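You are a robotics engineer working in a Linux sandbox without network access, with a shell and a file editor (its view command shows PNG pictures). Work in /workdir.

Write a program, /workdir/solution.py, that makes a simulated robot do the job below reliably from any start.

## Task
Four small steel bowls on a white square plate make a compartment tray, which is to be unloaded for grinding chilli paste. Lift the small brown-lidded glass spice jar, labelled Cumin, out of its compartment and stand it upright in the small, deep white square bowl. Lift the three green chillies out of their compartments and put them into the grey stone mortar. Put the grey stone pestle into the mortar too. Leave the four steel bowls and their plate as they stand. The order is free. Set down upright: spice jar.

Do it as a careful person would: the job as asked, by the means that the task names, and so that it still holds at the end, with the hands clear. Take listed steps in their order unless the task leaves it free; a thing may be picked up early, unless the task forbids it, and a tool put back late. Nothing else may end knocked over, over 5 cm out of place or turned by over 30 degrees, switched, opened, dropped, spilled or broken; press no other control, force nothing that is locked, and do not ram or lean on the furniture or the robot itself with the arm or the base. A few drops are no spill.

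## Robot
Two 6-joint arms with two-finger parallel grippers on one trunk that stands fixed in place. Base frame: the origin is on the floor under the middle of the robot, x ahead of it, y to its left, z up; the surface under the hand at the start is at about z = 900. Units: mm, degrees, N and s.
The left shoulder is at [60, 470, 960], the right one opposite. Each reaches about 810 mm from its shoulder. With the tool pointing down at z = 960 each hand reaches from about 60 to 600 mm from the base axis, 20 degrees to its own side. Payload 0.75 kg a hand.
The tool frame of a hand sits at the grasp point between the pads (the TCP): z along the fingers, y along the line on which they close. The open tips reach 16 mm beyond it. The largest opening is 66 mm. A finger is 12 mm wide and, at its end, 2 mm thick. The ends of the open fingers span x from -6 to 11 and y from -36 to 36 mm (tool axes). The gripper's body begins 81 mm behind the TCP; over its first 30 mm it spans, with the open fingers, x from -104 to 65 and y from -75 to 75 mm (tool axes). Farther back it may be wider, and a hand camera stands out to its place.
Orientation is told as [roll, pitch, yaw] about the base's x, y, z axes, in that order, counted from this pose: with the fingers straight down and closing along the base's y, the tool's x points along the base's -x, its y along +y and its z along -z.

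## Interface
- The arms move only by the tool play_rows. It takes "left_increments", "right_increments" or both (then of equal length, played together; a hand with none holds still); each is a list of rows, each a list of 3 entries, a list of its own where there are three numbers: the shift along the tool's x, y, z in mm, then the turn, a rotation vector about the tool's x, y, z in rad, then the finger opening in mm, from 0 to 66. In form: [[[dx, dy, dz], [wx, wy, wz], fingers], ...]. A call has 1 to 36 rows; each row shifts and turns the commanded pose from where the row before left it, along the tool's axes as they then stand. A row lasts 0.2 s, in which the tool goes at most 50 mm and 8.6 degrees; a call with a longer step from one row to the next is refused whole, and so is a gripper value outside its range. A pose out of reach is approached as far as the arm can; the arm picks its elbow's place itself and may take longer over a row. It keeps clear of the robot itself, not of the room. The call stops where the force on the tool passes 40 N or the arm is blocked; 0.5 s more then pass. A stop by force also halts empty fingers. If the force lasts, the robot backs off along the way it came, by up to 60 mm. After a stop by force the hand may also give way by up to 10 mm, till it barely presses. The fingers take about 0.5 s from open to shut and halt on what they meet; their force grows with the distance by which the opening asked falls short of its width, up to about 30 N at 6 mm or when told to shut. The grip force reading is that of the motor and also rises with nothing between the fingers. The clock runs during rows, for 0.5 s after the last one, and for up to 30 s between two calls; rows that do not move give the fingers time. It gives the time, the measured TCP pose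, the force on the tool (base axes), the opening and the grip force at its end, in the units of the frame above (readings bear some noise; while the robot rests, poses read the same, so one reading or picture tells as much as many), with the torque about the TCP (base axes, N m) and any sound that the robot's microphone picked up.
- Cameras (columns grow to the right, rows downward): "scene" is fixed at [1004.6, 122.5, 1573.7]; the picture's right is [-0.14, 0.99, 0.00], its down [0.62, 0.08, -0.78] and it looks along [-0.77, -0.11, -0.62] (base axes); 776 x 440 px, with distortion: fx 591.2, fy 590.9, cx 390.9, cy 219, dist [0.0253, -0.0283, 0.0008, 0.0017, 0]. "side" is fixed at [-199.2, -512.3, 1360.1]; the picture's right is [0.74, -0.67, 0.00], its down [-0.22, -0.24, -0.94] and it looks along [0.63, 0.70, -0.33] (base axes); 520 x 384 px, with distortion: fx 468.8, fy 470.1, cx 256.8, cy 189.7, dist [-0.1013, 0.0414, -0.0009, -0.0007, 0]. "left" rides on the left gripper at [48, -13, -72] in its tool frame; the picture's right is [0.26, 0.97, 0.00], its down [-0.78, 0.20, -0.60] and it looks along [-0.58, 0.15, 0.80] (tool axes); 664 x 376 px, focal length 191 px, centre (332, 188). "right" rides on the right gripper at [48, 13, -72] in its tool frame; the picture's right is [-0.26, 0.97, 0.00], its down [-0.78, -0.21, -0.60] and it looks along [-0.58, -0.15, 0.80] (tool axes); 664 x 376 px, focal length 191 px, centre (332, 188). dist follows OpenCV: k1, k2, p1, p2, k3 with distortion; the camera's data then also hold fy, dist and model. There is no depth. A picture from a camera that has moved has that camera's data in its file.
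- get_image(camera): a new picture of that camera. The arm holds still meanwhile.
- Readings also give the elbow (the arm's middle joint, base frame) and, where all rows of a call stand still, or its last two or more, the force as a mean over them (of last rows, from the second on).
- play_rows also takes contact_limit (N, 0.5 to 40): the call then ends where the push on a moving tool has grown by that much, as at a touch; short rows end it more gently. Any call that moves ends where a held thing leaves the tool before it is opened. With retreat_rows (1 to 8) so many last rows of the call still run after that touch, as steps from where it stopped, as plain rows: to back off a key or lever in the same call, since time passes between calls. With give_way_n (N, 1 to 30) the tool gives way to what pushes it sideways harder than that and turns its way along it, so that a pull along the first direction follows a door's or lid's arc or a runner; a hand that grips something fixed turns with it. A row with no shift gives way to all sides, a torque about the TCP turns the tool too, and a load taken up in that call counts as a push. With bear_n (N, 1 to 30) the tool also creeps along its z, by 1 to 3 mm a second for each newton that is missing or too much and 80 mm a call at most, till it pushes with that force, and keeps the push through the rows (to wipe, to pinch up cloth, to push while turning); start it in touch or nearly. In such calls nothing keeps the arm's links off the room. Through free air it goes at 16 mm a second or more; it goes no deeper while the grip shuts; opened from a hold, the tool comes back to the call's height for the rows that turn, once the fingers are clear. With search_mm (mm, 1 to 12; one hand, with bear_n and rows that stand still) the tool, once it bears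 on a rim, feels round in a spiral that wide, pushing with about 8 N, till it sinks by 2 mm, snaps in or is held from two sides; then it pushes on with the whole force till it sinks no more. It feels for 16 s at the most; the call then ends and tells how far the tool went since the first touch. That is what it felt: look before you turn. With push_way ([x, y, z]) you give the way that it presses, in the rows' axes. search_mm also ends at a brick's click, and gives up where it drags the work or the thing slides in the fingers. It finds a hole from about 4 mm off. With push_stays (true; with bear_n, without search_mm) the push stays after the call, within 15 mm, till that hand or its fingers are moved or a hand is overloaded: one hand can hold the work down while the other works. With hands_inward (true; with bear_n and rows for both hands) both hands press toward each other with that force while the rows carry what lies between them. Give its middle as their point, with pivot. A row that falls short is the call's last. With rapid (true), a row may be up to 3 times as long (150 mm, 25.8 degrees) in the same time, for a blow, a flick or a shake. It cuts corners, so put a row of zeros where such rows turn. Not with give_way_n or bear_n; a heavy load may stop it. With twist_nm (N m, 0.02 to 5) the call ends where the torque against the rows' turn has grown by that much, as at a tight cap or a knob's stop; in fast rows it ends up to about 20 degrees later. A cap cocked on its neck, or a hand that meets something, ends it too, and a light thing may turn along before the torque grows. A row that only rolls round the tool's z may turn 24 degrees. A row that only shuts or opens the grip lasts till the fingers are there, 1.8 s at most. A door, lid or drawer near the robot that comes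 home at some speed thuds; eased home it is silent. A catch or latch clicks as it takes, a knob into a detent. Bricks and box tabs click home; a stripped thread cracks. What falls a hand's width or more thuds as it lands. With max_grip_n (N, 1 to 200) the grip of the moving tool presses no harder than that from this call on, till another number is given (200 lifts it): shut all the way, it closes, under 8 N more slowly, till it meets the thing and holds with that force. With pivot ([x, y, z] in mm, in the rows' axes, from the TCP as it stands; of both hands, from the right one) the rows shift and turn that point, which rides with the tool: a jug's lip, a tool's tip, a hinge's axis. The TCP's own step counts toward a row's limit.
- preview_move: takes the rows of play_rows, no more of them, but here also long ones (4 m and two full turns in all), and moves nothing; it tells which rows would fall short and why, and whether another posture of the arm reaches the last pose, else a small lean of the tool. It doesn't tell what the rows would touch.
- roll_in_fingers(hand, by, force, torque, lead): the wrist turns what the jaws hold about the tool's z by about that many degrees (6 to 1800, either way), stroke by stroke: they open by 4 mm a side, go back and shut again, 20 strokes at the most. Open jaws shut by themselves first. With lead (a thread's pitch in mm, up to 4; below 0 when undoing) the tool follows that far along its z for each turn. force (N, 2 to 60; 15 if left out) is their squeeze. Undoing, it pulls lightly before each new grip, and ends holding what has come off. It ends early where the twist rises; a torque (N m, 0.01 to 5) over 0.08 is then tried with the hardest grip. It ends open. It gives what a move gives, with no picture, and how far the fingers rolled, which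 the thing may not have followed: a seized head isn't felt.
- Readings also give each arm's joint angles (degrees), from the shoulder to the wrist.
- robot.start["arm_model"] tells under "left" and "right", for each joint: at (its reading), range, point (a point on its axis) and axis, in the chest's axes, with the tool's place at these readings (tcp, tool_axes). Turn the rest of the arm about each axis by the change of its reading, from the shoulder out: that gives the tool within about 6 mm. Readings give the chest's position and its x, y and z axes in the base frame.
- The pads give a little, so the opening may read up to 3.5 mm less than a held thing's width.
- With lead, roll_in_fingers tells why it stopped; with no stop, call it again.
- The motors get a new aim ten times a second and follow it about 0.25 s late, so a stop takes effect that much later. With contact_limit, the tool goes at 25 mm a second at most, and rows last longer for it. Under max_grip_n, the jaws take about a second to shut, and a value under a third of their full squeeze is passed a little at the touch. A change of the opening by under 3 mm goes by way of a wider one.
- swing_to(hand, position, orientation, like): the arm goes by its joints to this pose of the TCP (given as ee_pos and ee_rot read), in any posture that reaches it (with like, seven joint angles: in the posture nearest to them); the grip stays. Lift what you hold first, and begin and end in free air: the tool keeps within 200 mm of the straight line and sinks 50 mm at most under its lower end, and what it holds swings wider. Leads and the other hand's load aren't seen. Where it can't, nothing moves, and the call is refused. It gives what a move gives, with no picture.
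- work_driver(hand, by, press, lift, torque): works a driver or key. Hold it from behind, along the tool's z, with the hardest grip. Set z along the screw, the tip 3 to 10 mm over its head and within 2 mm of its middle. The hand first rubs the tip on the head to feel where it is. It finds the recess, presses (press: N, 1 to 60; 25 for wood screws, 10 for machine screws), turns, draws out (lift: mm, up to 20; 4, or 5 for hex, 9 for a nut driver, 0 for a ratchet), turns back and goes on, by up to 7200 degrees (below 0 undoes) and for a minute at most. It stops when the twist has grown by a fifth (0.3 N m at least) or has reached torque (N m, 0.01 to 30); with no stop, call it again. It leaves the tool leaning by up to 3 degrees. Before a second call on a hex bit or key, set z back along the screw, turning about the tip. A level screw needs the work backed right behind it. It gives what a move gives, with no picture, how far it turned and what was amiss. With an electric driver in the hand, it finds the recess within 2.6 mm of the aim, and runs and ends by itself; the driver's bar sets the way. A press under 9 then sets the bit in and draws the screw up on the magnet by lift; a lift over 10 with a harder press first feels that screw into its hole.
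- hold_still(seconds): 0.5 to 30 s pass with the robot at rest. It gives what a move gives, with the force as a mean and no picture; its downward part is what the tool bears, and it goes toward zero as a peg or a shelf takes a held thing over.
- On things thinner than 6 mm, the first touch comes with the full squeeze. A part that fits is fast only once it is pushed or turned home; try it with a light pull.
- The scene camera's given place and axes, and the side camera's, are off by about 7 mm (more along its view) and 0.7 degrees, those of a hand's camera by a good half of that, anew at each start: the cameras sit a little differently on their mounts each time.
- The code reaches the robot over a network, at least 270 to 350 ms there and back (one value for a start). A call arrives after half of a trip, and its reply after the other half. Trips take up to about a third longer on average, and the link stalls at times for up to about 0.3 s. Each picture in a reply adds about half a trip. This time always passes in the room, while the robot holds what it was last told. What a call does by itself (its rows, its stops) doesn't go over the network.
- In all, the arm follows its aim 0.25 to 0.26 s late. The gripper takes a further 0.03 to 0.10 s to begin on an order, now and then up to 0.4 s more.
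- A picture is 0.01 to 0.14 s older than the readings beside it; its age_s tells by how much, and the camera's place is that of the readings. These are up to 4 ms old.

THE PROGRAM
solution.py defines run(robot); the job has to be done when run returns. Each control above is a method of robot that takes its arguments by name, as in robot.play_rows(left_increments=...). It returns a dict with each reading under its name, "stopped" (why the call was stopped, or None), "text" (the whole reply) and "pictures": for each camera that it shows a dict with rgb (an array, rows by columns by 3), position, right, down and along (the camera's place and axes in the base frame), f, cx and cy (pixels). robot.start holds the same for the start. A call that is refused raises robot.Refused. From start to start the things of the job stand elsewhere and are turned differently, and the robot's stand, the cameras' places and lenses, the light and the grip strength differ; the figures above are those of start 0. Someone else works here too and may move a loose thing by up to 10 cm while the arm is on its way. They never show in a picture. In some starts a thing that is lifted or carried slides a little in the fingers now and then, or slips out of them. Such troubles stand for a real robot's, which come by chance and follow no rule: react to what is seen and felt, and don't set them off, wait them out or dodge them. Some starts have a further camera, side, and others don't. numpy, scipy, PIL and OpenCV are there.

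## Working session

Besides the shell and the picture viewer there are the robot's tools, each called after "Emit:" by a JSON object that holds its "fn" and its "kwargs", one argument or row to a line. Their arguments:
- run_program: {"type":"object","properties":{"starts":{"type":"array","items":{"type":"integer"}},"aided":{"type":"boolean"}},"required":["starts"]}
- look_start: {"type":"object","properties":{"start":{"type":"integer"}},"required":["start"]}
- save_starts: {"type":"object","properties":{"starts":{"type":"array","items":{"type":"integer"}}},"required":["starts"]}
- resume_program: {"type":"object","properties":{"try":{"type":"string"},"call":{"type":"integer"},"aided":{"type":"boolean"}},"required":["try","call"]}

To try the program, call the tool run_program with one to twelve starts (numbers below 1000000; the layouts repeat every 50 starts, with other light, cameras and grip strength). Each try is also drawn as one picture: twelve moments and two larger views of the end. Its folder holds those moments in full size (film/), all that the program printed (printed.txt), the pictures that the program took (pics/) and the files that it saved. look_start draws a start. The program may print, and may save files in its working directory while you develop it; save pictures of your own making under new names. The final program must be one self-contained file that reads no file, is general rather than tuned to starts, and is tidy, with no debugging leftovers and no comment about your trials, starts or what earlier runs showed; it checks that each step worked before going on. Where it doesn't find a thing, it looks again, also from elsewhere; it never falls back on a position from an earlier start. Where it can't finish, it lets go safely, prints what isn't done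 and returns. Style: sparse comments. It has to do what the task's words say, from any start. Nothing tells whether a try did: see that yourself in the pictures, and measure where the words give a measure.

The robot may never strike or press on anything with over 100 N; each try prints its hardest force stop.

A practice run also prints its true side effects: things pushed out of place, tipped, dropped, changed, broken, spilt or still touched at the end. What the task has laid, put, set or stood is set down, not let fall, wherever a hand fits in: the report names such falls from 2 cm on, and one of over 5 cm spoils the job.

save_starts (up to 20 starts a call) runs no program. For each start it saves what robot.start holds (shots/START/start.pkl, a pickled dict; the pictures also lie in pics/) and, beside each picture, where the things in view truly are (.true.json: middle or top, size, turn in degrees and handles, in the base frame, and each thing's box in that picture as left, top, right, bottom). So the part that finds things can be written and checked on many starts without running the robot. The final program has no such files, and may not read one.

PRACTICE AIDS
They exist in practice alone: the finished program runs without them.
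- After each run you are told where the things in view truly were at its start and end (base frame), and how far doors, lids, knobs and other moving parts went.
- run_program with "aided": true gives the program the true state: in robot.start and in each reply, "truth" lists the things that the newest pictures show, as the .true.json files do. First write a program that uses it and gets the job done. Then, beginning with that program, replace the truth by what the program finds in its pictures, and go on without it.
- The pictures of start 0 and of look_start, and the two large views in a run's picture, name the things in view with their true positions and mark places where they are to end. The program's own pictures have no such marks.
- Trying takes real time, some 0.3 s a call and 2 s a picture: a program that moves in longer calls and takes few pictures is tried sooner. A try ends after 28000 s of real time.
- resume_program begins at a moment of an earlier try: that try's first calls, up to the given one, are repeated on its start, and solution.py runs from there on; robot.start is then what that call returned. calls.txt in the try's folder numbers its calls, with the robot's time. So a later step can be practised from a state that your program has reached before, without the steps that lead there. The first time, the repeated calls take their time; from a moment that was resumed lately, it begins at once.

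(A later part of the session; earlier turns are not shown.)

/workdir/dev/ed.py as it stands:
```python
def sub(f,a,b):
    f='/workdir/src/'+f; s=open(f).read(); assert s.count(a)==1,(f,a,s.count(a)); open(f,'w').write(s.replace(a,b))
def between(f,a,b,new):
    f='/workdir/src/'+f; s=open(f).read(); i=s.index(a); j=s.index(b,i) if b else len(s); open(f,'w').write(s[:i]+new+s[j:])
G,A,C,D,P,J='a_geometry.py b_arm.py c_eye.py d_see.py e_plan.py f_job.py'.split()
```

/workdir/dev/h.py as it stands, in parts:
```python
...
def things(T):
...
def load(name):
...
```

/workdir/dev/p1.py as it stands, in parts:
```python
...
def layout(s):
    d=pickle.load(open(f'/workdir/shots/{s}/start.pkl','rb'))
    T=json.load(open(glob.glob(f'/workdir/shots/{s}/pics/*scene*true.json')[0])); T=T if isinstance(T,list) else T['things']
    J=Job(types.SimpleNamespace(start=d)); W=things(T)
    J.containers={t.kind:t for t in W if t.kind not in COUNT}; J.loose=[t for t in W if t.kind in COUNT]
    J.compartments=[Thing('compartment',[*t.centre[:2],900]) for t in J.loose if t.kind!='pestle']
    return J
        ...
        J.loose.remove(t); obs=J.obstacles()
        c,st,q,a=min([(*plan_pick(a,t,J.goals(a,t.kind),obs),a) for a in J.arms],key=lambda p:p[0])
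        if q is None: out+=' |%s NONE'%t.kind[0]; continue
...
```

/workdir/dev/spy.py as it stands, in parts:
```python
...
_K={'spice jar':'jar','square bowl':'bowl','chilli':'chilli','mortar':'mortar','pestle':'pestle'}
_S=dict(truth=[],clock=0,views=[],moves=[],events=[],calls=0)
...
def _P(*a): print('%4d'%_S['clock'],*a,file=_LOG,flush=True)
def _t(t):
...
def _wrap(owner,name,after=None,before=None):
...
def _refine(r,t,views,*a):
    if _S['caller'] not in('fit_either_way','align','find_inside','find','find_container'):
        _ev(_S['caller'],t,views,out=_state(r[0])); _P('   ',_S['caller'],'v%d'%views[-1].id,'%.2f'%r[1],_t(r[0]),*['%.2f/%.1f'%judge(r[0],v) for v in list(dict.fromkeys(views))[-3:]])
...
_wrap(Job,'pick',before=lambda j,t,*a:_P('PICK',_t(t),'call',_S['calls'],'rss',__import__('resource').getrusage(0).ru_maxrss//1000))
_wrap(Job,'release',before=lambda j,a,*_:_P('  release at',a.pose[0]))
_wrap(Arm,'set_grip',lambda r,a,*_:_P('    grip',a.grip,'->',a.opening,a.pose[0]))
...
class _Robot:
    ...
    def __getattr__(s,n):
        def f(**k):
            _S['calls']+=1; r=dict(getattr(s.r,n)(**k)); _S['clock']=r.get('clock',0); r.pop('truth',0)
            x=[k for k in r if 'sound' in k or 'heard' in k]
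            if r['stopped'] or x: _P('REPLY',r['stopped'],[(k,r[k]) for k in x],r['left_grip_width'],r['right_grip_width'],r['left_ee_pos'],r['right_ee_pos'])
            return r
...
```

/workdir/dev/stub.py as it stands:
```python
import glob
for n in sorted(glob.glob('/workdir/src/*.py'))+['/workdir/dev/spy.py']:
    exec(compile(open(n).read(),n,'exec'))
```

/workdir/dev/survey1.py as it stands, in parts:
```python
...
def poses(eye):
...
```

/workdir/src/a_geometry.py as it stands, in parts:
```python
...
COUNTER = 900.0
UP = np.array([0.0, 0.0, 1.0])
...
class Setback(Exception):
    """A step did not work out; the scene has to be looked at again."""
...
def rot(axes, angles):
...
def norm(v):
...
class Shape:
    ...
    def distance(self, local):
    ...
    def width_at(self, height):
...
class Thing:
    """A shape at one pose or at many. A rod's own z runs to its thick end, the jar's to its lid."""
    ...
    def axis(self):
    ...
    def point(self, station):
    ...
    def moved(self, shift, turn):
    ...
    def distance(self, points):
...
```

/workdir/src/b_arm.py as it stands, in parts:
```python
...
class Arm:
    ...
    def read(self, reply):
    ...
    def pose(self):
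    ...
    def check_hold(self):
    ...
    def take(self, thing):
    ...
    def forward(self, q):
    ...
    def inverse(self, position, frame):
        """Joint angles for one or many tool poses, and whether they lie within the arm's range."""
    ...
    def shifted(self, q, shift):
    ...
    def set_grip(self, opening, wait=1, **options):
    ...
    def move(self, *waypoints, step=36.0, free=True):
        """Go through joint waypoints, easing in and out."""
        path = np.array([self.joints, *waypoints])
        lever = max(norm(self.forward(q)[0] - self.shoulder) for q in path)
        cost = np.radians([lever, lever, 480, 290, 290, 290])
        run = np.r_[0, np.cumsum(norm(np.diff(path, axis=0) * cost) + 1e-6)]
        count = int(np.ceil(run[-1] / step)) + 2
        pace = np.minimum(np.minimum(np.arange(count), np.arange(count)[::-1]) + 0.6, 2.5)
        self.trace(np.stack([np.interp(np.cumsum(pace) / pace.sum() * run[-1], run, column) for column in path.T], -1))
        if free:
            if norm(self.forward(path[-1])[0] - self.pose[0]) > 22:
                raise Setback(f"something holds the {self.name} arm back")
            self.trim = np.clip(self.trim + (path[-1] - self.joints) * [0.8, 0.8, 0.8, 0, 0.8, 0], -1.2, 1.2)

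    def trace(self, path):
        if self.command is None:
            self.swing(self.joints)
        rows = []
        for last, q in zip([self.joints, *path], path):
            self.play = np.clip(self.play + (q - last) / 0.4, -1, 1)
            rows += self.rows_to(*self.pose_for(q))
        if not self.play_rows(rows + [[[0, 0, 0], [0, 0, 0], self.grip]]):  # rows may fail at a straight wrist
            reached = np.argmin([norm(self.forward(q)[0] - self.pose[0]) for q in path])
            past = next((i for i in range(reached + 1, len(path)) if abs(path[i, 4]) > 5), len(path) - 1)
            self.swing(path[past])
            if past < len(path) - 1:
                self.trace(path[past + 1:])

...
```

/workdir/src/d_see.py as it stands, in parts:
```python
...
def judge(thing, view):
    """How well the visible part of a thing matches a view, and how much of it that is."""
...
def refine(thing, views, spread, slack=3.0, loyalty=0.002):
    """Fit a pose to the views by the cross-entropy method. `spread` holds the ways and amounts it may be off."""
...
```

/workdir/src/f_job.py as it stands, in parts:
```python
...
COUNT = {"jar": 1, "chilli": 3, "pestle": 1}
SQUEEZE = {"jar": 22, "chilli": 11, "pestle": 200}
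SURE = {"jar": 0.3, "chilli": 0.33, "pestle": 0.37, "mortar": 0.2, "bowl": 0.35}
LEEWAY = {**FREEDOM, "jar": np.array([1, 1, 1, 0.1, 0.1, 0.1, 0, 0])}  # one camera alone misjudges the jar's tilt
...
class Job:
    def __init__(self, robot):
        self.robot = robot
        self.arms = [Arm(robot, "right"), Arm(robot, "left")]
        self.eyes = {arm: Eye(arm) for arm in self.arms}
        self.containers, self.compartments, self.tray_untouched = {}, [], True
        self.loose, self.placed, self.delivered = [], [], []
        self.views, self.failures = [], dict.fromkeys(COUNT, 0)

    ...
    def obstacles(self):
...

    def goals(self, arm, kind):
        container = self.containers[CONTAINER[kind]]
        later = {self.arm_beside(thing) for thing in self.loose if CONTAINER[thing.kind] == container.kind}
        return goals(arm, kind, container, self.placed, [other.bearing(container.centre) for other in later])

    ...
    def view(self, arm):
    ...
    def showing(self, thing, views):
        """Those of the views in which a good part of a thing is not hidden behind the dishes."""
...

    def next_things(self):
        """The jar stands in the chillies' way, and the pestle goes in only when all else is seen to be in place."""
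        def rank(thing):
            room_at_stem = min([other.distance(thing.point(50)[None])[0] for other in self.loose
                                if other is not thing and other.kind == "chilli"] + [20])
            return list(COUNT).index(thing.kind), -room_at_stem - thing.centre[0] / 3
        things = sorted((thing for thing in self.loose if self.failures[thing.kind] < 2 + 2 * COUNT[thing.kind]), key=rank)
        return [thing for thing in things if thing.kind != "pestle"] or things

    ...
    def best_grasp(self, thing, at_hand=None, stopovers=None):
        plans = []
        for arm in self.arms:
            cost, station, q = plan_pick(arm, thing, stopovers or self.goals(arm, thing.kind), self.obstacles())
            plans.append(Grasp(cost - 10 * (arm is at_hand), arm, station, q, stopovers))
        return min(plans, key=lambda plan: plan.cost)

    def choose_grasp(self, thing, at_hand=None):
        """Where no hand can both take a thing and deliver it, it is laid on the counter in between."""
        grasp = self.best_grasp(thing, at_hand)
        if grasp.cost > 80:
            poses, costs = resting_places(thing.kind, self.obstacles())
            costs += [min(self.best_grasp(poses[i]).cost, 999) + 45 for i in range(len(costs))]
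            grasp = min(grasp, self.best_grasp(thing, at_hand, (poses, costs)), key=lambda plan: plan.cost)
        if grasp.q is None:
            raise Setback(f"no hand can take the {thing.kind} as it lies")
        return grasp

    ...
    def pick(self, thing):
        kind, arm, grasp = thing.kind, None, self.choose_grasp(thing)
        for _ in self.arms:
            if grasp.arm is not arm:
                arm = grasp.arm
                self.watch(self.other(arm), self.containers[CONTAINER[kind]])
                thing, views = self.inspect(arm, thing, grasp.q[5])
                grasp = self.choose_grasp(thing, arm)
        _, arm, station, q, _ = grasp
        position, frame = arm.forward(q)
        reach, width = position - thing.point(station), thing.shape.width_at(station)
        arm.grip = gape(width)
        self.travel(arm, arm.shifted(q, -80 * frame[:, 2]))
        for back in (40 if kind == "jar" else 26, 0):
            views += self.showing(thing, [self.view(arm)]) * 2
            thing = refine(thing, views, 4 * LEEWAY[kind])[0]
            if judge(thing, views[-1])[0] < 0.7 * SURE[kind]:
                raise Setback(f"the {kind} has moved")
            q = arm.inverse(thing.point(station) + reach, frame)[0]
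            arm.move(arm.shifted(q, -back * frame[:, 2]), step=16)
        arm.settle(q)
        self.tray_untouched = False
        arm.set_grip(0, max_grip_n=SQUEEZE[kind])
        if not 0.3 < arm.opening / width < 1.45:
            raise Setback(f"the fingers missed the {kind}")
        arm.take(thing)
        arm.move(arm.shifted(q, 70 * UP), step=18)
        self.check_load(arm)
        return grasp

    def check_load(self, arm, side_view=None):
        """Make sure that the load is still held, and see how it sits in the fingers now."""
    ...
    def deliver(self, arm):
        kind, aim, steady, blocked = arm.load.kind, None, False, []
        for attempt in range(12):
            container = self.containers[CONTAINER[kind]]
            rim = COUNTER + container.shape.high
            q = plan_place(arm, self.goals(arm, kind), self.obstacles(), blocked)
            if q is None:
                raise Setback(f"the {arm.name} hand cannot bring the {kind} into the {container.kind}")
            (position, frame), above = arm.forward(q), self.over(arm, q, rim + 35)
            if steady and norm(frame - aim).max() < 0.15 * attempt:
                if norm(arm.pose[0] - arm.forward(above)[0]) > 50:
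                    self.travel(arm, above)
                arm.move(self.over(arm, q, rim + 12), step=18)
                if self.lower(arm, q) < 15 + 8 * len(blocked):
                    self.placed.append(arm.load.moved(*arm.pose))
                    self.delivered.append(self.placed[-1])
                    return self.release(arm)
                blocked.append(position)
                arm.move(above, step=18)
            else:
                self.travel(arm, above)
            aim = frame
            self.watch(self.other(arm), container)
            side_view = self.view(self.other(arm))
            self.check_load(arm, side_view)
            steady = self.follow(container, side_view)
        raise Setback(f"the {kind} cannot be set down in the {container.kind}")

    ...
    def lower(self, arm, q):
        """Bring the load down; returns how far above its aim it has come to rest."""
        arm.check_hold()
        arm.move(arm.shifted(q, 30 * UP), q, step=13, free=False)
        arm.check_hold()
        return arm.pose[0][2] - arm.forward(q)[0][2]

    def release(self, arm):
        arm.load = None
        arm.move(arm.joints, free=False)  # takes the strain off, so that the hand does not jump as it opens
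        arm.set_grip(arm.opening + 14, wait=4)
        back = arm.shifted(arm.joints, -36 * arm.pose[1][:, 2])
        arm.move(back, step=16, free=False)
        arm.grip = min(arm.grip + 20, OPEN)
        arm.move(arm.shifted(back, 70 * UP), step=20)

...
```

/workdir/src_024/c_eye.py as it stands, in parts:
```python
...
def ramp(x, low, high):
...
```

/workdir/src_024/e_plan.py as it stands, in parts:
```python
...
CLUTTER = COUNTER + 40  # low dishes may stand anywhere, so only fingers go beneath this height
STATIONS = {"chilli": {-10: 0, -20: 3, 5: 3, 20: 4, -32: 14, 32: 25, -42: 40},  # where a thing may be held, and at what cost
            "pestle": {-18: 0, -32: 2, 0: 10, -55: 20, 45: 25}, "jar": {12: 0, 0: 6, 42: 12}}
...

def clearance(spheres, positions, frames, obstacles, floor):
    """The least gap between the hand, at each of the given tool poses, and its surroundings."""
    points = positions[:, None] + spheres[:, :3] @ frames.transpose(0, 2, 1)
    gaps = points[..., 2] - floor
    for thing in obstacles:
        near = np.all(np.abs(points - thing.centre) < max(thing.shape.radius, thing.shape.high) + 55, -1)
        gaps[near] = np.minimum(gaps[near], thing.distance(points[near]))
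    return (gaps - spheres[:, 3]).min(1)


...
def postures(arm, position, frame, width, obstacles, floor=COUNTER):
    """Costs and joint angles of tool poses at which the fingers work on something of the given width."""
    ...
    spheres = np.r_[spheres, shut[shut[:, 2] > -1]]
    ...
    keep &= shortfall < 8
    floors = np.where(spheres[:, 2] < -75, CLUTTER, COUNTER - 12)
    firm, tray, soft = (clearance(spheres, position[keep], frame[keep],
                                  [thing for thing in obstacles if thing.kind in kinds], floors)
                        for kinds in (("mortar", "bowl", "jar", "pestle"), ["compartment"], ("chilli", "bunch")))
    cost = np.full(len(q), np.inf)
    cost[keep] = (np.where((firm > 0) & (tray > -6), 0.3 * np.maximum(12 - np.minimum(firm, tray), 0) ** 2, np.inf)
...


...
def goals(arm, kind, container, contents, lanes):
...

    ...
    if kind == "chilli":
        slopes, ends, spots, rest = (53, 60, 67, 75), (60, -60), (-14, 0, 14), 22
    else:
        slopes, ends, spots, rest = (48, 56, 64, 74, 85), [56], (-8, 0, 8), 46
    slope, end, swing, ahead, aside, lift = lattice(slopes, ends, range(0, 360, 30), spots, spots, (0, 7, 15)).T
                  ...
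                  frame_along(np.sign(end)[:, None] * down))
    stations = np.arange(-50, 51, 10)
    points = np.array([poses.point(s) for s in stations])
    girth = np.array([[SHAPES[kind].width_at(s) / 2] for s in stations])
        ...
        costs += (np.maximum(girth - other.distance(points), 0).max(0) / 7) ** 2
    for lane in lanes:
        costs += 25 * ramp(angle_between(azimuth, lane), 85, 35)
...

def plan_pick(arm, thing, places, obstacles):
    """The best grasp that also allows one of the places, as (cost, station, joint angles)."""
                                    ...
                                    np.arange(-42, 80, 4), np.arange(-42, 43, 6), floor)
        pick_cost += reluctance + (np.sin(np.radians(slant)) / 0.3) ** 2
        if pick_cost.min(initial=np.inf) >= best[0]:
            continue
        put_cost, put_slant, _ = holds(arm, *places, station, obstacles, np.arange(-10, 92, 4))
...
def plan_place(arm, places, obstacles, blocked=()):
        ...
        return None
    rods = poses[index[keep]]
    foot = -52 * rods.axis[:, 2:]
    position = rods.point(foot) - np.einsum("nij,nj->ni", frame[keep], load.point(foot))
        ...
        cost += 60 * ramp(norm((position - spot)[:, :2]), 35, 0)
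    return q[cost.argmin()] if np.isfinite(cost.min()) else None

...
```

```bash
cd /workdir/dev && cat > /tmp/e2.py <<'EOF'
from ed import *
sub(A,'''"""Go through joint waypoints, easing in and out."""''','''"""Go through joint waypoints, easing in and out; returns by how much the tool misses the last one."""''')
between(A,'''        if free:
            if norm(''','''    def trace(''','''        miss = self.pose[0] - self.forward(path[-1])[0]
        if free:
            if norm(miss) > 22:
                raise Setback(f"something holds the {self.name} arm back")
            self.trim = np.clip(self.trim + (path[-1] - self.joints) * [0.8, 0.8, 0.8, 0, 0.8, 0], -1.2, 1.2)
        return miss

''')
between(P,'STATIONS = {','PINCH =','''# Where along its length a thing may be held, and at what cost.
STATIONS = {"chilli": {-10: 0, -20: 3, 5: 3, 20: 4, -32: 14, 32: 25, -42: 40},
            "pestle": {-18: 0, -32: 2, 0: 10, -55: 20, 45: 25}, "jar": {12: 0, 0: 6, 42: 12}}
''')
sub(P,'''def clearance(''','''def tray_under(things):
    """The steel bowls that carry these things, and the plate if all four are known."""
    spots = np.array([[*thing.centre[:2], COUNTER] for thing in things])
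    tray = [Thing("compartment", spot) for spot in spots]
    if len(spots) == 4:
        corners = (spots - spots.mean(0)) @ [1, 1j, 0]
        tray.append(Thing("plate", spots.mean(0), rot("z", np.angle(-np.sum(corners ** 4), deg=True) / 4)))
    return tray


def clearance(''')
between(P,'    firm, tray, soft = (','    cost = np.full(','''    groups = ("mortar", "bowl", "jar", "pestle"), ("compartment", "plate"), ("chilli", "bunch")
    firm, tray, soft = (clearance(spheres, position[keep], frame[keep],
                                  [thing for thing in obstacles if thing.kind in kinds], floors) for kinds in groups)
''')
sub(P,'''def goals(''','''def gap_to(other, rods, above=COUNTER):
    """For many poses of a rod: the least gap to another thing, counting only the part above a level."""
    stations = np.arange(-50, 51, 10)
    points = np.array([rods.point(s) for s in stations])
    girth = np.array([[rods.shape.width_at(s) / 2] for s in stations])
    return np.where(points[..., 2] > above, other.distance(points) - girth, 50).min(0)


def goals(''')
sub(P,'(53, 60, 67, 75), (60, -60), (-14, 0, 14), 22','(53, 60, 67, 75), (57, -63), (-14, 0, 14), 18')
between(P,'''    stations = np.arange(-50, 51, 10)
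    points = np.array([poses.point(s)''','    for lane in lanes:','''    rim_gap = gap_to(container, poses, NEAR_RIM)
    costs = 1.5 * lift + np.where(rim_gap > 8, (rim_gap - 8) / 8, (8 - rim_gap) / 2.5) ** 2 + 12 * (end < 0)
    for other in contents:
        costs += (np.minimum(gap_to(other, poses), 0) / 7) ** 2
''')
sub(P,'''# Where along its''','''NEAR_RIM = COUNTER + 65
# Where along its''')
sub(P,'''def plan_pick(arm, thing, places, obstacles):''','''def plan_pick(arm, thing, places, obstacles, missed):''')
sub(P,'''        pick_cost += reluctance + (np.sin(np.radians(slant)) / 0.3) ** 2
''','''        pick_cost += reluctance + (np.sin(np.radians(slant)) / 0.3) ** 2
        pick_cost += sum(20 * ramp(norm(thing.point(station) - spot), 25, 8) for spot in missed)
''')
between(P,'''    rods = poses[index[keep]]
    foot''','    return q[cost.argmin()] if','''    rods, frame = poses[index[keep]], frame[keep]
    foot = -52 * rods.axis[:, 2:]
    position = rods.point(foot) - np.einsum("nij,nj->ni", frame, load.point(foot))
    cost, q = postures(arm, position, frame, arm.opening + 1, obstacles)
    cost += costs[index[keep]] + (mismatch[keep] / 3) ** 2 + norm(q - arm.joints) / 20
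    as_held = Thing(load.kind, position + frame @ load.centre, frame @ load.frame, load.bend)
    for mortar in (thing for thing in obstacles if thing.kind == "mortar"):
        cost += (np.maximum(7 - gap_to(mortar, as_held, NEAR_RIM), 0) / 2) ** 2
    for spot in blocked:
        cost += 25 * ramp(norm((position - spot)[:, :2]), 25, 0)
''')
s=open('/workdir/src/'+J).read().replace('self.compartments','self.tray'); open('/workdir/src/'+J,'w').write(s)
between(J,'''            self.tray = [Thing("compartment"''','    def next_things','''            self.tray = tray_under([thing for thing in self.loose
                                    if thing.kind != "pestle" and thing.centre[2] > COUNTER + 35])

''')
sub(J,'''        things = sorted((thing for thing in self.loose if self.failures[thing.kind] < 2 + 2 * COUNT[thing.kind]), key=rank)
''','''        things = [thing for thing in self.loose if self.failures[thing.kind] < 2 + 2 * COUNT[thing.kind]]
        things.sort(key=rank)
''')
sub(J,'''self.views, self.failures = [], dict.fromkeys(COUNT, 0)''','''self.views, self.missed, self.failures = [], [], dict.fromkeys(COUNT, 0)''')
sub(J,'''            cost, station, q = plan_pick(arm, thing, stopovers or self.goals(arm, thing.kind), self.obstacles())
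''','''            places = stopovers or self.goals(arm, thing.kind)
            cost, station, q = plan_pick(arm, thing, places, self.obstacles(), self.missed)
''')
between(J,'''        for back in (40 if kind''','        return grasp','''        self.missed.append(thing.point(station))  # until the grasp has proved good
        for back in (40 if kind == "jar" else 26, 0):
            views += self.showing(thing, [self.view(arm)]) * 2
            thing = refine(thing, views, 4 * LEEWAY[kind])[0]
            if judge(thing, views[-1])[0] < 0.7 * SURE[kind]:
                raise Setback(f"the {kind} has moved")
            q = arm.inverse(thing.point(station) + reach, frame)[0]
            miss = norm(arm.move(arm.shifted(q, -back * frame[:, 2]), step=16))
            if miss > 15:
                raise Setback(f"something keeps the fingers from the {kind}")
        if miss > 3:
            arm.move(q)
        self.tray_untouched = False
        arm.set_grip(0, max_grip_n=SQUEEZE[kind])
        if not 0.3 < arm.opening / width < 1.45:
            raise Setback(f"the fingers missed the {kind}")
        arm.take(thing)
        arm.move(arm.shifted(q, 70 * UP), step=18)
        self.check_load(arm)
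        self.missed.pop()
''')
sub(J,'if self.lower(arm, q) < 15 + 8 * len(blocked):','if self.lower(arm, q) < min(18 + 6 * len(blocked), 36):')
between(J,'''        arm.move(arm.shifted(q, 30 * UP), q, step=13, free=False)''','    def release','''        miss = arm.move(arm.shifted(q, 30 * UP), q, step=13, free=False)
        arm.check_hold()
        return miss[2]

''')
EOF
PYTHONPATH=. python /tmp/e2.py && python - <<'EOF'
s=open('/workdir/dev/spy.py').read()
s=s.replace("r.pop('truth',0)\n","_S['now']=r.pop('truth',0) or _S.get('now',[])\n")
s=s.replace("""_wrap(Job,'release',before=lambda j,a,*_:_P('  release at',a.pose[0]))""","""def _near(kind,c):
    T=[u for u in _S.get('now',[]) if _K.get(u['name'])==kind]
    return T and min(T,key=lambda u:norm(u['centre']-c))
def _rel0(j,a):
    _S['rel']=None
    if a.load is not None:
        t=a.load.moved(*a.pose); _S['rel']=(t,_near(t.kind,t.centre),a.opening)
def _rel1(r,j,a):
    if _S['rel'] and _S['rel'][1]:
        t,u,g=_S['rel']; w=_near(t.kind,np.array(u['centre'])-[0,0,8]) or u
        _P('  RELEASED',t.kind,'err',(t.centre-u['centre']).round(),'z',u['foot_top_z'],'moved',np.subtract(w['centre'],u['centre']).round(),'z',w['foot_top_z'])
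_wrap(Job,'release',_rel1,_rel0)
def _low(r,j,a,q):
    t=a.load.moved(*a.pose); u=_near(t.kind,t.centre)
    if u: _P('    lowered short %d'%r,'err',(t.centre-u['centre']).round(),'z',u['foot_top_z'],'call',_S['calls'])
_wrap(Job,'lower',_low)
_wrap(G,'fit_from_aside',lambda r,t,w,v:_P('    aside v%d %.2f/%.1f'%(v.id,*judge(r,v)),_t(r)))""")
s=s.replace("not in('fit_either_way',","not in('fit_from_aside','fit_either_way',")
open('/workdir/dev/spy.py','w').write(s)
s=open('/workdir/dev/p1.py').read()
s=s.replace("J.compartments=[Thing('compartment',[*t.centre[:2],900]) for t in J.loose if t.kind!='pestle']","J.tray=tray_under([t for t in J.loose if t.kind!='pestle'])").replace("J.goals(a,t.kind),obs),a)","J.goals(a,t.kind),obs,[]),a)")
open('/workdir/dev/p1.py','w').write(s)
EOF
export OMP_NUM_THREADS=1 OPENBLAS_NUM_THREADS=1; (python p1.py 0 1 2 3 4 5 6 7 8 9 > /tmp/a.txt &  python p1.py 10 11 12 13 14 15 16 17 18 19 > /tmp/b.txt; wait); cat /tmp/a.txt /tmp/b.txt | sed -E 's/ r-?[0-9]+ (T?)sl/ \1sl/g; s/ az-?[0-9]+ r[0-9]+//g'
```

```text
0 746 |cR 73 s20 t76 Tsl74 z78 |cL 45 s-10 t28 sl62 z68 |cL 54 s-10 t24 sl69 z71 |pL 4 s-18 t73 sl73 z99 25s
1 690 |cR 17 s-10 t48 sl65 z69 |cR 41 s5 t49 Tsl64 z74 |cR 39 s-10 t51 sl74 z72 |pL 9 s-18 t64 sl74 z99 18s
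2 683 |cR 14 s-10 t46 sl62 z68 |cR 38 s5 t48 Tsl64 z75 |cR 35 s-10 t51 sl58 z72 |pL 12 s-18 t76 sl74 z99 19s
3 684 |cR 15 s-10 t46 sl62 z68 |cR 38 s5 t48 Tsl64 z75 |cR 36 s-10 t49 sl71 z71 |pL 10 s-18 t76 sl73 z99 21s
4 678 |cR 13 s-10 t46 sl62 z68 |cR 37 s5 t46 Tsl66 z75 |cR 31 s-10 t51 sl58 z72 |pL 11 s-18 t61 sl73 z99 18s
5 681 |cR 14 s-10 t45 sl62 z68 |cR 38 s5 t49 Tsl64 z75 |cR 34 s-10 t51 sl58 z72 |pL 13 s-18 t75 sl73 z99 18s
6 700 |cR 24 s-20 t58 sl64 z68 |cR 44 s5 t52 Tsl67 z76 |cR 40 s-20 t58 sl64 z68 |pL 12 s-18 t79 sl73 z99 19s
7 701 |cR 25 s-20 t58 sl64 z68 |cR 45 s5 t52 Tsl67 z76 |cR 40 s-20 t58 sl64 z68 |pL 13 s-18 t61 sl60 z102 23s
8 707 |cR 38 s-20 t70 sl64 z69 |cR 56 s5 t54 Tsl75 z78 |cR 47 s-20 t58 sl64 z69 |pL 7 s-18 t79 sl72 z99 17s
9 734 |cR 54 s20 t66 Tsl69 z76 |cR 81 s20 t66 Tsl70 z76 |cR 46 s-20 t67 sl65 z69 |pL 1 s-18 t58 sl66 z97 15s
10 747 |cR 90 s20 t61 Tsl75 z78 |cL 63 s-10 t30 sl66 z70 |cR 75 s20 t61 Tsl80 z79 |pL 2 s-18 t70 sl74 z99 26s
11 680 |cR 19 s-10 t46 sl63 z68 |cR 38 s5 t52 Tsl74 z78 |cR 35 s-10 t52 sl58 z72 |pL 10 s-18 t82 sl73 z99 17s
12 691 |cR 23 s-10 t49 sl66 z70 |cR 42 s5 t49 Tsl66 z75 |cR 36 s-20 t57 sl64 z68 |pL 16 s-18 t57 sl74 z99 17s
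13 731 |cR 51 s20 t64 Tsl70 z76 |cL 47 s-10 t37 sl66 z70 |cR 55 s-20 t67 sl65 z70 |pL 9 s-32 t64 sl52 z97 23s
14 673 |cR 12 s-10 t46 sl62 z68 |cR 35 s5 t46 Tsl66 z75 |cR 29 s-10 t45 sl61 z67 |pL 11 s-18 t76 sl73 z99 20s
15 709 |cR 28 s-20 t58 sl64 z68 |cR 49 s20 t61 Tsl69 z76 |cR 44 s-20 t57 sl64 z68 |pL 12 s-18 t70 sl74 z99 18s
16 766 |cR 93 s-42 t91 sl74 z72 |cL 57 s-10 t28 sl61 z67 |cR 70 s-32 t76 sl79 z73 |pL 4 s-18 t79 sl73 z99 17s
17 747 |cR 86 s-32 t82 sl68 z71 |cL 43 s-10 t25 sl65 z70 |cL 53 s-10 t19 sl61 z68 |pL 6 s-18 t79 sl80 z101 23s
18 603 |cR 5 s-10 t39 sl58 z66 |cR 27 s5 t40 Tsl60 z72 |cR 17 s-10 t43 sl68 z71 |pL 6 s-18 t73 sl73 z99 16s
19 613 |cR 5 s-10 t40 sl58 z66 |cR 27 s5 t39 Tsl60 z72 |cR 18 s-10 t34 sl56 z64 |pL 8 s-18 t81 sl85 z101 15s
```

```bash
cd /workdir/dev && python - <<'EOF'
from ed import *
sub(J,'if grasp.cost > 80:','if grasp.cost > 120:')
sub(J,'999) + 45 for','999) + 80 for')
EOF
cd .. && cp dev/stub.py solution.py
```

```text
(no output)
```

Emit:
{"fn": "run_program", "kwargs": {
  "starts": [160,151,164,165,166,167],
  "aided": true
}}

```text
start 160: the program ran to its end; ended at 668 s after 260 calls; force stops 0; side effects: none; picture: runs/025_start160/film.png
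truly, at the start (base frame, mm): spice jar middle [453.0, -73.0, 957.0], turned -90.0 degrees; square bowl middle [370.0, 92.0, 929.0], turned 21.0 degrees; chilli middle [453.0, -167.0, 949.0], turned -90.0 degrees; mortar middle [538.0, 105.0, 945.0], turned 90.0 degrees; chilli middle [547.0, -73.0, 949.0], turned -90.0 degrees; chilli middle [547.0, -167.0, 949.0], turned -90.0 degrees; pestle middle [441.0, 277.0, 919.0], turned -159.0 degrees; lid middle [453.0, -73.0, 1001.0], turned -90.0 degrees; small steel bowl middle [453.0, -167.0, 921.0], turned -90.0 degrees; small steel bowl middle [453.0, -73.0, 921.0], turned -90.0 degrees; square plate middle [500.0, -120.0, 908.0], turned -90.0 degrees; small steel bowl middle [547.0, -167.0, 921.0], turned -90.0 degrees; small steel bowl middle [547.0, -73.0, 921.0], turned -90.0 degrees
truly, at the end (base frame, mm): spice jar middle [370.0, 92.0, 953.0], turned -86.0 degrees; square bowl middle [370.0, 92.0, 929.0], turned 21.0 degrees; chilli middle [569.0, 84.0, 978.0], turned -162.0 degrees; mortar middle [538.0, 105.0, 945.0], turned 90.0 degrees; chilli middle [563.0, 118.0, 969.0], turned 139.0 degrees; chilli middle [544.0, 87.0, 958.0], turned -127.0 degrees; pestle middle [555.0, 110.0, 985.0], turned -170.0 degrees; socket switch middle [582.0, -680.0, 1109.0], turned to 8.0 degrees (shut -8.0, open 8.0); mixer plug middle [660.0, -673.0, 1110.0], turned 180.0 degrees; peeled garlic clove middle [610.0, -429.0, 908.0]; garlic bowl middle [620.0, -430.0, 912.0], turned -90.0 degrees; peeled garlic clove middle [630.0, -431.0, 908.0]; small steel bowl middle [453.0, -167.0, 921.0], turned -92.0 degrees; lid middle [370.0, 92.0, 997.0], turned -86.0 degrees; chilli paste bowl middle [635.0, 297.0,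 918.0], turned -90.0 degrees; small steel bowl middle [547.0, -167.0, 921.0], turned -91.0 degrees
truly, parts that move: socket switch turns from -8 (shut) to 8 (open) degrees: 8 at the start, 8 to 8 on the way, 8 at the end; top right counter unit drawer slides from 0 (shut) to 475 (open) mm: 0 at the start, 0 to 0 on the way, 0 at the end; top left counter unit drawer slides from 0 (shut) to 475 (open) mm: 0 at the start, 0 to 0 on the way, 0 at the end; left counter cupboard door turns from 0 (shut) to 108 (open) degrees: 0 at the start, 0 to 0 on the way, 0 at the end
the left arm stopped in row 4 (left hand): the held thing left the tool; the commanded pose is now the measured one

start 151: the program ran to its end; ended at 509 s after 207 calls; force stops 0; side effects: none; picture: runs/025_start151/film.png
truly, at the start (base frame, mm): spice jar middle [403.0, -123.0, 957.0], turned -90.0 degrees; square bowl middle [310.0, 94.0, 929.0], turned 87.0 degrees; chilli middle [403.0, -217.0, 949.0], turned -90.0 degrees; mortar middle [504.0, 59.0, 945.0], turned 160.0 degrees; chilli middle [497.0, -123.0, 949.0], turned -90.0 degrees; chilli middle [497.0, -217.0, 949.0], turned -90.0 degrees; pestle middle [382.0, 271.0, 919.0], turned 61.0 degrees; lid middle [403.0, -123.0, 1001.0], turned -90.0 degrees; small steel bowl middle [403.0, -217.0, 921.0], turned -90.0 degrees; small steel bowl middle [403.0, -123.0, 921.0], turned -90.0 degrees; square plate middle [450.0, -170.0, 908.0], turned -90.0 degrees; small steel bowl middle [497.0, -217.0, 921.0], turned -90.0 degrees; small steel bowl middle [497.0, -123.0, 921.0], turned -90.0 degrees; chilli paste bowl middle [585.0, 247.0, 918.0], turned -90.0 degrees
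truly, at the end (base frame, mm): spice jar middle [311.0, 99.0, 953.0], turned -69.0 degrees; square bowl middle [310.0, 94.0, 929.0], turned 87.0 degrees; chilli middle [482.0, 83.0, 975.0], turned -102.0 degrees; mortar middle [504.0, 59.0, 945.0], turned 160.0 degrees; chilli middle [493.0, 76.0, 962.0], turned 70.0 degrees; chilli middle [520.0, 77.0, 962.0], turned 172.0 degrees; pestle middle [506.0, 52.0, 999.0], turned -47.0 degrees; peeled garlic clove middle [560.0, -478.0, 908.0]; garlic bowl middle [570.0, -480.0, 912.0], turned -90.0 degrees; peeled garlic clove middle [580.0, -481.0, 908.0]; small steel bowl middle [403.0, -217.0, 921.0], turned -90.0 degrees; measuring jug middle [650.0, 585.0, 972.0], turned -110.0 degrees; small steel bowl middle [497.0, -217.0, 921.0], turned -90.0 degrees; chilli paste bowl middle [585.0, 247.0, 918.0], turned -90.0 degrees; lid middle [311.0, 99.0, 997.0], turned -69.0 degrees; square plate middle [450.0, -170.0, 908.0], turned -90.0 degrees
truly, parts that move: socket switch turns from -8 (shut) to 8 (open) degrees: 8 at the start, 8 to 8 on the way, 8 at the end; top right counter unit drawer slides from 0 (shut) to 475 (open) mm: 0 at the start, 0 to 0 on the way, 0 at the end; top left counter unit drawer slides from 0 (shut) to 475 (open) mm: 0 at the start, 0 to 0 on the way, 0 at the end

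start 164: the program ran to its end; ended at 515 s after 208 calls; force stops 0; side effects: none; picture: runs/025_start164/film.png
truly, at the start (base frame, mm): spice jar middle [403.0, -123.0, 957.0], turned -90.0 degrees; square bowl middle [349.0, 40.0, 929.0], turned 87.0 degrees; chilli middle [403.0, -217.0, 949.0], turned -90.0 degrees; mortar middle [513.0, 28.0, 945.0], turned -173.0 degrees; chilli middle [497.0, -123.0, 949.0], turned -90.0 degrees; chilli middle [497.0, -217.0, 949.0], turned -90.0 degrees; pestle middle [443.0, 334.0, 919.0], turned 120.0 degrees; lid middle [403.0, -123.0, 1001.0], turned -90.0 degrees; small steel bowl middle [403.0, -217.0, 921.0], turned -90.0 degrees; small steel bowl middle [403.0, -123.0, 921.0], turned -90.0 degrees; square plate middle [450.0, -170.0, 908.0], turned -90.0 degrees; small steel bowl middle [497.0, -217.0, 921.0], turned -90.0 degrees; small steel bowl middle [497.0, -123.0, 921.0], turned -90.0 degrees; chilli paste bowl middle [585.0, 247.0, 918.0], turned -90.0 degrees
truly, at the end (base frame, mm): spice jar middle [350.0, 45.0, 953.0], turned -75.0 degrees; square bowl middle [349.0, 40.0, 929.0], turned 87.0 degrees; chilli middle [500.0, 52.0, 964.0], turned -121.0 degrees; mortar middle [513.0, 28.0, 945.0], turned -173.0 degrees; chilli middle [519.0, 33.0, 960.0], turned 49.0 degrees; chilli middle [524.0, 59.0, 975.0], turned -140.0 degrees; pestle middle [539.0, 3.0, 998.0], turned 136.0 degrees; peeled garlic clove middle [560.0, -478.0, 908.0]; garlic bowl middle [570.0, -480.0, 912.0], turned -90.0 degrees; peeled garlic clove middle [580.0, -481.0, 908.0]; small steel bowl middle [403.0, -217.0, 921.0], turned -90.0 degrees; measuring jug middle [650.0, 585.0, 972.0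], turned -110.0 degrees; small steel bowl middle [497.0, -217.0, 921.0], turned -90.0 degrees; chilli paste bowl middle [585.0, 247.0, 918.0], turned -90.0 degrees; square plate middle [450.0, -170.0, 908.0], turned -90.0 degrees; square plate middle [645.0, 306.0, 908.0], turned -85.0 degrees
truly, parts that move: socket switch turns from -8 (shut) to 8 (open) degrees: 8 at the start, 8 to 8 on the way, 8 at the end; top right counter unit drawer slides from 0 (shut) to 475 (open) mm: 0 at the start, 0 to 0 on the way, 0 at the end; top left counter unit drawer slides from 0 (shut) to 475 (open) mm: 0 at the start, 0 to 0 on the way, 0 at the end

start 165: the program ran to its end; ended at 541 s after 211 calls; force stops 0; side effects: none; picture: runs/025_start165/film.png
truly, at the start (base frame, mm): spice jar middle [403.0, -123.0, 957.0], turned -90.0 degrees; square bowl middle [327.0, 31.0, 929.0], turned -169.0 degrees; chilli middle [403.0, -217.0, 949.0], turned -90.0 degrees; mortar middle [515.0, 74.0, 945.0], turned 166.0 degrees; chilli middle [497.0, -123.0, 949.0], turned -90.0 degrees; chilli middle [497.0, -217.0, 949.0], turned -90.0 degrees; pestle middle [324.0, 221.0, 919.0], turned 106.0 degrees; lid middle [403.0, -123.0, 1001.0], turned -90.0 degrees; small steel bowl middle [403.0, -217.0, 921.0], turned -90.0 degrees; small steel bowl middle [403.0, -123.0, 921.0], turned -90.0 degrees; square plate middle [450.0, -170.0, 908.0], turned -90.0 degrees; small steel bowl middle [497.0, -217.0, 921.0], turned -90.0 degrees; small steel bowl middle [497.0, -123.0, 921.0], turned -90.0 degrees; measuring jug middle [650.0, 585.0, 972.0], turned -110.0 degrees; chilli paste bowl middle [585.0, 247.0, 918.0], turned -90.0 degrees
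truly, at the end (base frame, mm): spice jar middle [325.0, 25.0, 953.0], turned -73.0 degrees; square bowl middle [327.0, 31.0, 929.0], turned -169.0 degrees; chilli middle [527.0, 77.0, 969.0], turned 72.0 degrees; mortar middle [515.0, 74.0, 945.0], turned 166.0 degrees; chilli middle [534.0, 70.0, 963.0], turned 29.0 degrees; chilli middle [544.0, 96.0, 976.0], turned -169.0 degrees; pestle middle [500.0, 80.0, 999.0], turned -45.0 degrees; peeled garlic clove middle [560.0, -479.0, 908.0]; garlic bowl middle [570.0, -480.0, 912.0], turned -90.0 degrees; peeled garlic clove middle [580.0, -481.0, 908.0]; mixer plug middle [610.0, -723.0, 1110.0], turned 180.0 degrees; small steel bowl middle [403.0, -217.0, 921.0], turned -92.0 degrees; measuring jug middle [650.0, 585.0, 972.0], turned -110.0 degrees; small steel bowl middle [497.0, -217.0, 921.0], turned -90.0 degrees; chilli paste bowl middle [585.0, 247.0, 918.0], turned -90.0 degrees; square plate middle [450.0, -170.0, 908.0], turned -90.0 degrees
truly, parts that move: socket switch turns from -8 (shut) to 8 (open) degrees: 8 at the start, 8 to 8 on the way, 8 at the end; top right counter unit drawer slides from 0 (shut) to 475 (open) mm: 0 at the start, 0 to 0 on the way, 0 at the end; left counter cupboard door turns from 0 (shut) to 108 (open) degrees: 0 at the start, 0 to 0 on the way, 0 at the end

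start 166: the program ran to its end; ended at 552 s after 213 calls; force stops 0; side effects: none; picture: runs/025_start166/film.png
truly, at the start (base frame, mm): spice jar middle [453.0, -73.0, 957.0], turned -90.0 degrees; square bowl middle [376.0, 117.0, 929.0], turned 82.0 degrees; chilli middle [453.0, -167.0, 949.0], turned -90.0 degrees; mortar middle [553.0, 117.0, 945.0], turned 111.0 degrees; chilli middle [547.0, -73.0, 949.0], turned -90.0 degrees; chilli middle [547.0, -167.0, 949.0], turned -90.0 degrees; pestle middle [463.0, 314.0, 919.0], turned -141.0 degrees; lid middle [453.0, -73.0, 1001.0], turned -90.0 degrees; small steel bowl middle [453.0, -167.0, 921.0], turned -90.0 degrees; small steel bowl middle [453.0, -73.0, 921.0], turned -90.0 degrees; square plate middle [500.0, -120.0, 908.0], turned -90.0 degrees; small steel bowl middle [547.0, -167.0, 921.0], turned -90.0 degrees; small steel bowl middle [547.0, -73.0, 921.0], turned -90.0 degrees
truly, at the end (base frame, mm): spice jar middle [376.0, 118.0, 953.0], turned -85.0 degrees; square bowl middle [376.0, 117.0, 929.0], turned 82.0 degrees; chilli middle [553.0, 87.0, 961.0], turned -153.0 degrees; mortar middle [553.0, 117.0, 945.0], turned 111.0 degrees; chilli middle [570.0, 89.0, 979.0], turned 104.0 degrees; chilli middle [527.0, 112.0, 961.0], turned -113.0 degrees; pestle middle [582.0, 107.0, 990.0], turned 124.0 degrees; socket switch middle [582.0, -680.0, 1109.0], turned to 8.0 degrees (shut -8.0, open 8.0); mixer plug middle [660.0, -673.0, 1110.0], turned -180.0 degrees; peeled garlic clove middle [610.0, -428.0, 908.0]; garlic bowl middle [620.0, -430.0, 912.0], turned -90.0 degrees; peeled garlic clove middle [630.0, -431.0, 908.0]; lid middle [376.0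, 118.0, 997.0], turned -85.0 degrees; small steel bowl middle [453.0, -167.0, 921.0], turned -91.0 degrees; chilli paste bowl middle [635.0, 297.0, 918.0], turned -90.0 degrees; measuring jug middle [700.0, 635.0, 972.0], turned -110.0 degrees
truly, parts that move: socket switch turns from -8 (shut) to 8 (open) degrees: 8 at the start, 8 to 8 on the way, 8 at the end; top right counter unit drawer slides from 0 (shut) to 475 (open) mm: 0 at the start, 0 to 0 on the way, 0 at the end; top left counter unit drawer slides from 0 (shut) to 475 (open) mm: 0 at the start, 0 to 0 on the way, 0 at the end

start 167: the program ran to its end; ended at 557 s after 219 calls; force stops 0; side effects: none; picture: runs/025_start167/film.png
truly, at the start (base frame, mm): spice jar middle [403.0, -73.0, 957.0], turned -90.0 degrees; square bowl middle [319.0, 139.0, 929.0], turned 84.0 degrees; chilli middle [403.0, -167.0, 949.0], turned -90.0 degrees; mortar middle [506.0, 130.0, 945.0], turned 122.0 degrees; chilli middle [497.0, -73.0, 949.0], turned -90.0 degrees; chilli middle [497.0, -167.0, 949.0], turned -90.0 degrees; pestle middle [407.0, 334.0, 919.0], turned -174.0 degrees; lid middle [403.0, -73.0, 1001.0], turned -90.0 degrees; small steel bowl middle [403.0, -73.0, 921.0], turned -90.0 degrees; small steel bowl middle [403.0, -167.0, 921.0], turned -90.0 degrees; square plate middle [450.0, -120.0, 908.0], turned -90.0 degrees; small steel bowl middle [497.0, -73.0, 921.0], turned -90.0 degrees; small steel bowl middle [497.0, -167.0, 921.0], turned -90.0 degrees; chilli paste bowl middle [585.0, 297.0, 918.0], turned -90.0 degrees
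truly, at the end (base frame, mm): spice jar middle [319.0, 132.0, 953.0], turned -85.0 degrees; square bowl middle [319.0, 139.0, 929.0], turned 84.0 degrees; chilli middle [508.0, 102.0, 964.0], turned 154.0 degrees; mortar middle [506.0, 130.0, 945.0], turned 122.0 degrees; chilli middle [533.0, 116.0, 970.0], turned -139.0 degrees; chilli middle [501.0, 159.0, 970.0], turned -138.0 degrees; pestle middle [511.0, 134.0, 999.0], turned -127.0 degrees; socket switch middle [532.0, -680.0, 1109.0], turned to 8.0 degrees (shut -8.0, open 8.0); mixer plug middle [610.0, -673.0, 1110.0], turned 180.0 degrees; peeled garlic clove middle [560.0, -429.0, 908.0]; garlic bowl middle [570.0, -430.0, 912.0], turned -90.0 degrees; peeled garlic clove middle [580.0, -431.0, 908.0]; chilli paste bowl middle [585.0, 297.0, 918.0], turned -90.0 degrees; lid middle [319.0, 132.0, 997.0], turned -85.0 degrees; measuring jug middle [650.0, 635.0, 972.0], turned -110.0 degrees; small steel bowl middle [402.0, -167.0, 921.0], turned -91.0 degrees
truly, parts that move: socket switch turns from -8 (shut) to 8 (open) degrees: 8 at the start, 8 to 8 on the way, 8 at the end; top right counter unit drawer slides from 0 (shut) to 475 (open) mm: 0 at the start, 0 to 0 on the way, 0 at the end; top left counter unit drawer slides from 0 (shut) to 475 (open) mm: 0 at the start, 0 to 0 on the way, 0 at the end
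```

```bash
cd /workdir; dev/S 025; for d in runs/025_*; do echo $d; grep "RELEASED\|lowered" $d/log.txt | grep -v jar | sed -E 's/\.0?([],]| )/\1/g; s/  */ /g; s/\[ /[/g; s/RELEASED (.)\w+ err .* moved/R\1/; s/lowered short/L/; s/ call.*//' | cut -d' ' -f3- | tail -n +2 | tr '\n' ';'; echo; done
```

```text
== 025_start151 5 picks, down: 5.2F6 5.F10 7.6F29 17.5F13 5.5F7 
s[1 5 953]903 c[-22 24 975]930 c[-11 17 962]915 c[16 18 962]914 p[2 -7 999]923 
== 025_start160 6 picks, down: 3.5F6 6.6F16 -0.5F8 4.F9 29.2F13 5.2F4 
 458 REPLY stopped in row 4 (left hand): the held thing left the tool; the commanded pose is now the measured 
 458 SETBACK the left arm stopped in row 4 (left hand): the held thing left the tool; the commanded pose is no
 459 SWING [-19.7 21.4 69.1 -10.4 97.2 -40.4]
s[0 0 953]903 c[31 -21 978]919 c[25 13 969]917 c[6 -18 958]909 p[17 5 985]915 
== 025_start164 5 picks, down: 2.4F10 2.3F5 6.3F10 0.6F4 20.2F19 5.6F5 
s[1 5 953]903 c[-13 24 964]913 c[6 5 960]914 c[11 31 975]919 p[26 -25 998]921 
== 025_start165 5 picks, down: 0.5F6 11.9F19 2.F6 8.9F15 32.8F18 5.6F6 
s[-2 -6 953]903 c[12 3 969]923 c[19 -4 963]917 c[29 22 976]919 p[-15 6 999]923 
== 025_start166 5 picks, down: 3.9F8 0.8F16 0.4F4 7.3F6 8.7F4 
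s[0 1 953]903 c[0 -30 961]910 c[17 -28 979]917 c[-26 -5 961]911 p[29 -10 990]915 
== 025_start167 5 picks, down: 2.7F6 1.6F5 7.4F6 1.1F6 -1.6F4 
s[0 -7 953]903 c[2 -28 964]912 c[27 -14 970]917 c[-5 29 970]917 p[5 4 999]923 
runs/025_start151
L 4 err [-5 -2 -7] z [925, 1049];Rc [18 7 -14] z [919, 1027];L 7 err [2 4 -3] z [924, 1045];Rc [-4 -7 -16] z [916, 1022];L 17 err [6 3 -6] z [942, 1051];Rc [-8 -1 -19] z [932, 1023];L 5 err [-5 1 7] z [924, 1075];Rp [-4 3 0] z [923, 1075];
runs/025_start160
L 6 err [-3 -1 2] z [922, 1047];Rc [-12 -10 -6] z [917, 1038];L 0 err [-2 6 -1] z [914, 1029];Rc [1 0 -5] z [912, 1020];L 4 err [2 4 -10] z [925, 1049];Rc [10 7 -11] z [918, 1034];Rp [0 0 0] z [878, 948];L 29 err [-6 -2 -6] z [958, 1115];L 5 err [-3 -2 -4] z [933, 1085];Rp [11 -9 -24] z [915, 1055];
runs/025_start164
L 2 err [1 -4 -7] z [922, 1045];Rc [14 13 -8] z [921, 1029];L 6 err [8 2 -7] z [923, 1044];Rc [-5 -10 -17] z [918, 1017];L 0 err [3 -3 -7] z [922, 1035];Rc [2 4 -6] z [919, 1025];L 20 err [-5 5 -6] z [945, 1105];L 5 err [-11 6 -11] z [938, 1094];Rp [-2 3 -18] z [921, 1076];
runs/025_start165
L 11 err [12 4 2] z [921, 1046];Rc [17 15 -10] z [921, 1025];L 1 err [14 2 -1] z [919, 1044];Rc [14 9 -20] z [917, 1007];L 8 err [7 4 4] z [921, 1045];Rc [2 6 -11] z [918, 1027];L 32 err [3 -2 -2] z [954, 1113];L 5 err [2 -3 -8] z [938, 1092];Rp [0 3 -16] z [923, 1075];
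runs/025_start166
L 0 err [-2 3 -4] z [922, 1047];Rc [-6 -4 -2] z [920, 1045];L 0 err [-5 9 -19] z [925, 1049];Rc [3 -3 -11] z [916, 1037];L 7 err [7 9 -13] z [941, 1057];Rc [21 12 -37] z [910, 1013];L 8 err [-2 -1 -5] z [933, 1093];Rp [10 -31 -23] z [915, 1064];
runs/025_start167
L 1 err [2 -0 -9] z [921, 1044];Rc [11 18 -11] z [920, 1025];L 7 err [2 2 -8] z [920, 1047];Rc [14 -2 -5] z [917, 1038];L 1 err [6 5 -19] z [930, 1055];Rc [33 -2 -28] z [912, 1016];L -1 err [-1 6 -8] z [932, 1085];Rp [-1 -2 -9] z [923, 1076];
```

```bash
cd /workdir && dev/L 025_start160 420 560 "find bowl\|find mortar" | head -40; cd dev && python - <<'EOF'
from ed import *
sub(P,'[56], (-8, 0, 8), 46','[56], (-8, 0, 8), 40')
EOF
cd .. && cat src/*.py > solution.py && awk 'length>120 {print FILENAME": "FNR}' src/*.py; python -m pyflakes solution.py 2>&1 | head
```

```text
 438 inspect v59 0.71 pestle(441,277,914) az-159 el2 err[0,0,-5] y-159 t0 z900-939 0.85/1.0 0.84/0.9
 438 plan left -1 -18 [-20. 27. 79. -11. 85. -38.] 1.8s
 443 pick v60 0.72 pestle(442,276,911) az-158 el0 err[1,-1,-8] y-159 t0 z900-939 0.85/1.0 0.78/0.9 0.82/0.8
 446 move pick miss [0.6 0.4 0.8] g 52.0 F19
 446 pick v61 0.73 pestle(443,277,912) az-159 el0 err[2,0,-7] y-159 t0 z900-939 0.77/1.0 0.82/0.8 0.80/0.8
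 449 move pick miss [1.2 0.9 3.6] g 52.0 F11
 451 move pick miss [-0.8 0.8 -1.1] g 52.0 F5
 453 grip 0.0 -> 24.6 [461.6 285. 915.5]
 455 move pick miss [-0.3 0.8 -6.7] g 23.7 F11
 455 check_load v62 0.05 pestle(441,276,971) az-159 el-20 err[1,-3,0] y-158 t64 z895-1047 0.04/0.6
 455 place [-36. 15. 107. 1. -18. -6.] [ 533.1 126. 1021.5] pestle(535,122,1002) az-113 el-85
 458 REPLY stopped in row 4 (left hand): the held thing left the tool; the commanded pose is now the measured one [] 0.2 65.8 [458.4, 291.2, 1023.3] [408.8, -42.1, 1164.5
 458 SETBACK the left arm stopped in row 4 (left hand): the held thing left the tool; the commanded pose is now the measured one
 459 SWING [-19.7 21.4 69.1 -10.4 97.2 -40.4]
 463 grip 14.2 -> 14.0 [ 458.7 287.3 1016.9]
 468 RELEASED pestle err [106. 29. 101.] z [878.0, 948.0] moved [0. 0. 0.] z [878.0, 948.0]
 519 find jar v74/12 | 0.45 jar(371,97,954) az0 el90 err[1,5,1] y-86 t0 z903-1003 | 0.25 
 519 find chilli v74/12 | 0.42 chilli(504,87,988) az-39 el-44 err[-27,-11,32] y-143 t140 z910-1002 | 0.39 chilli(560,102,982) az-174 el-26 err[-8,4,6] y-153 t60 z918-1034
 519 find pestle v74/12 | 0.48 pestle(335,255,917) az13 el2 err[0,5,4] y15 t152 z878-948 | 0.28 
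 519 STOCK doubt 5 loose ['pestle'] placed ['jar', 'chilli', 'chilli', 'chilli']
 519 PICK pestle(335,255,917) az13 el2 err[0,5,4] y15 t152 z878-948 call 204 rss 516
 519 plan left 7 -18 [-48. -2. 122. 17. 54. 109.] 2.1s
 548 inspect v76 0.68 pestle(336,253,909) az13 el3 err[1,3,-4] y15 t152 z878-948 0.87/1.0 0.78/1.0
 548 plan left 5 -18 [-48. -2. 122. 17. 54. 109.] 0.9s
 553 pick v77 0.68 pestle(336,252,909) az12 el3 err[1,2,-4] y15 t152 z878-948 0.86/1.0 0.78/1.0 0.71/0.8
 556 move pick miss [-0.5 0.8 -0.3] g 52.1 F6
 556 pick v78 0.60 pestle(338,252,913) az13 el1 err[3,2,0] y15 t152 z878-948 0.78/1.0 0.71/0.8 0.65/0.8
 558 move pick miss [-0.7 -0. -0.5] g 52.1 F6
 560 grip 0.0 -> 26.3 [316.9 247.8 921.1]
python3.13: No module named pyflakes
```

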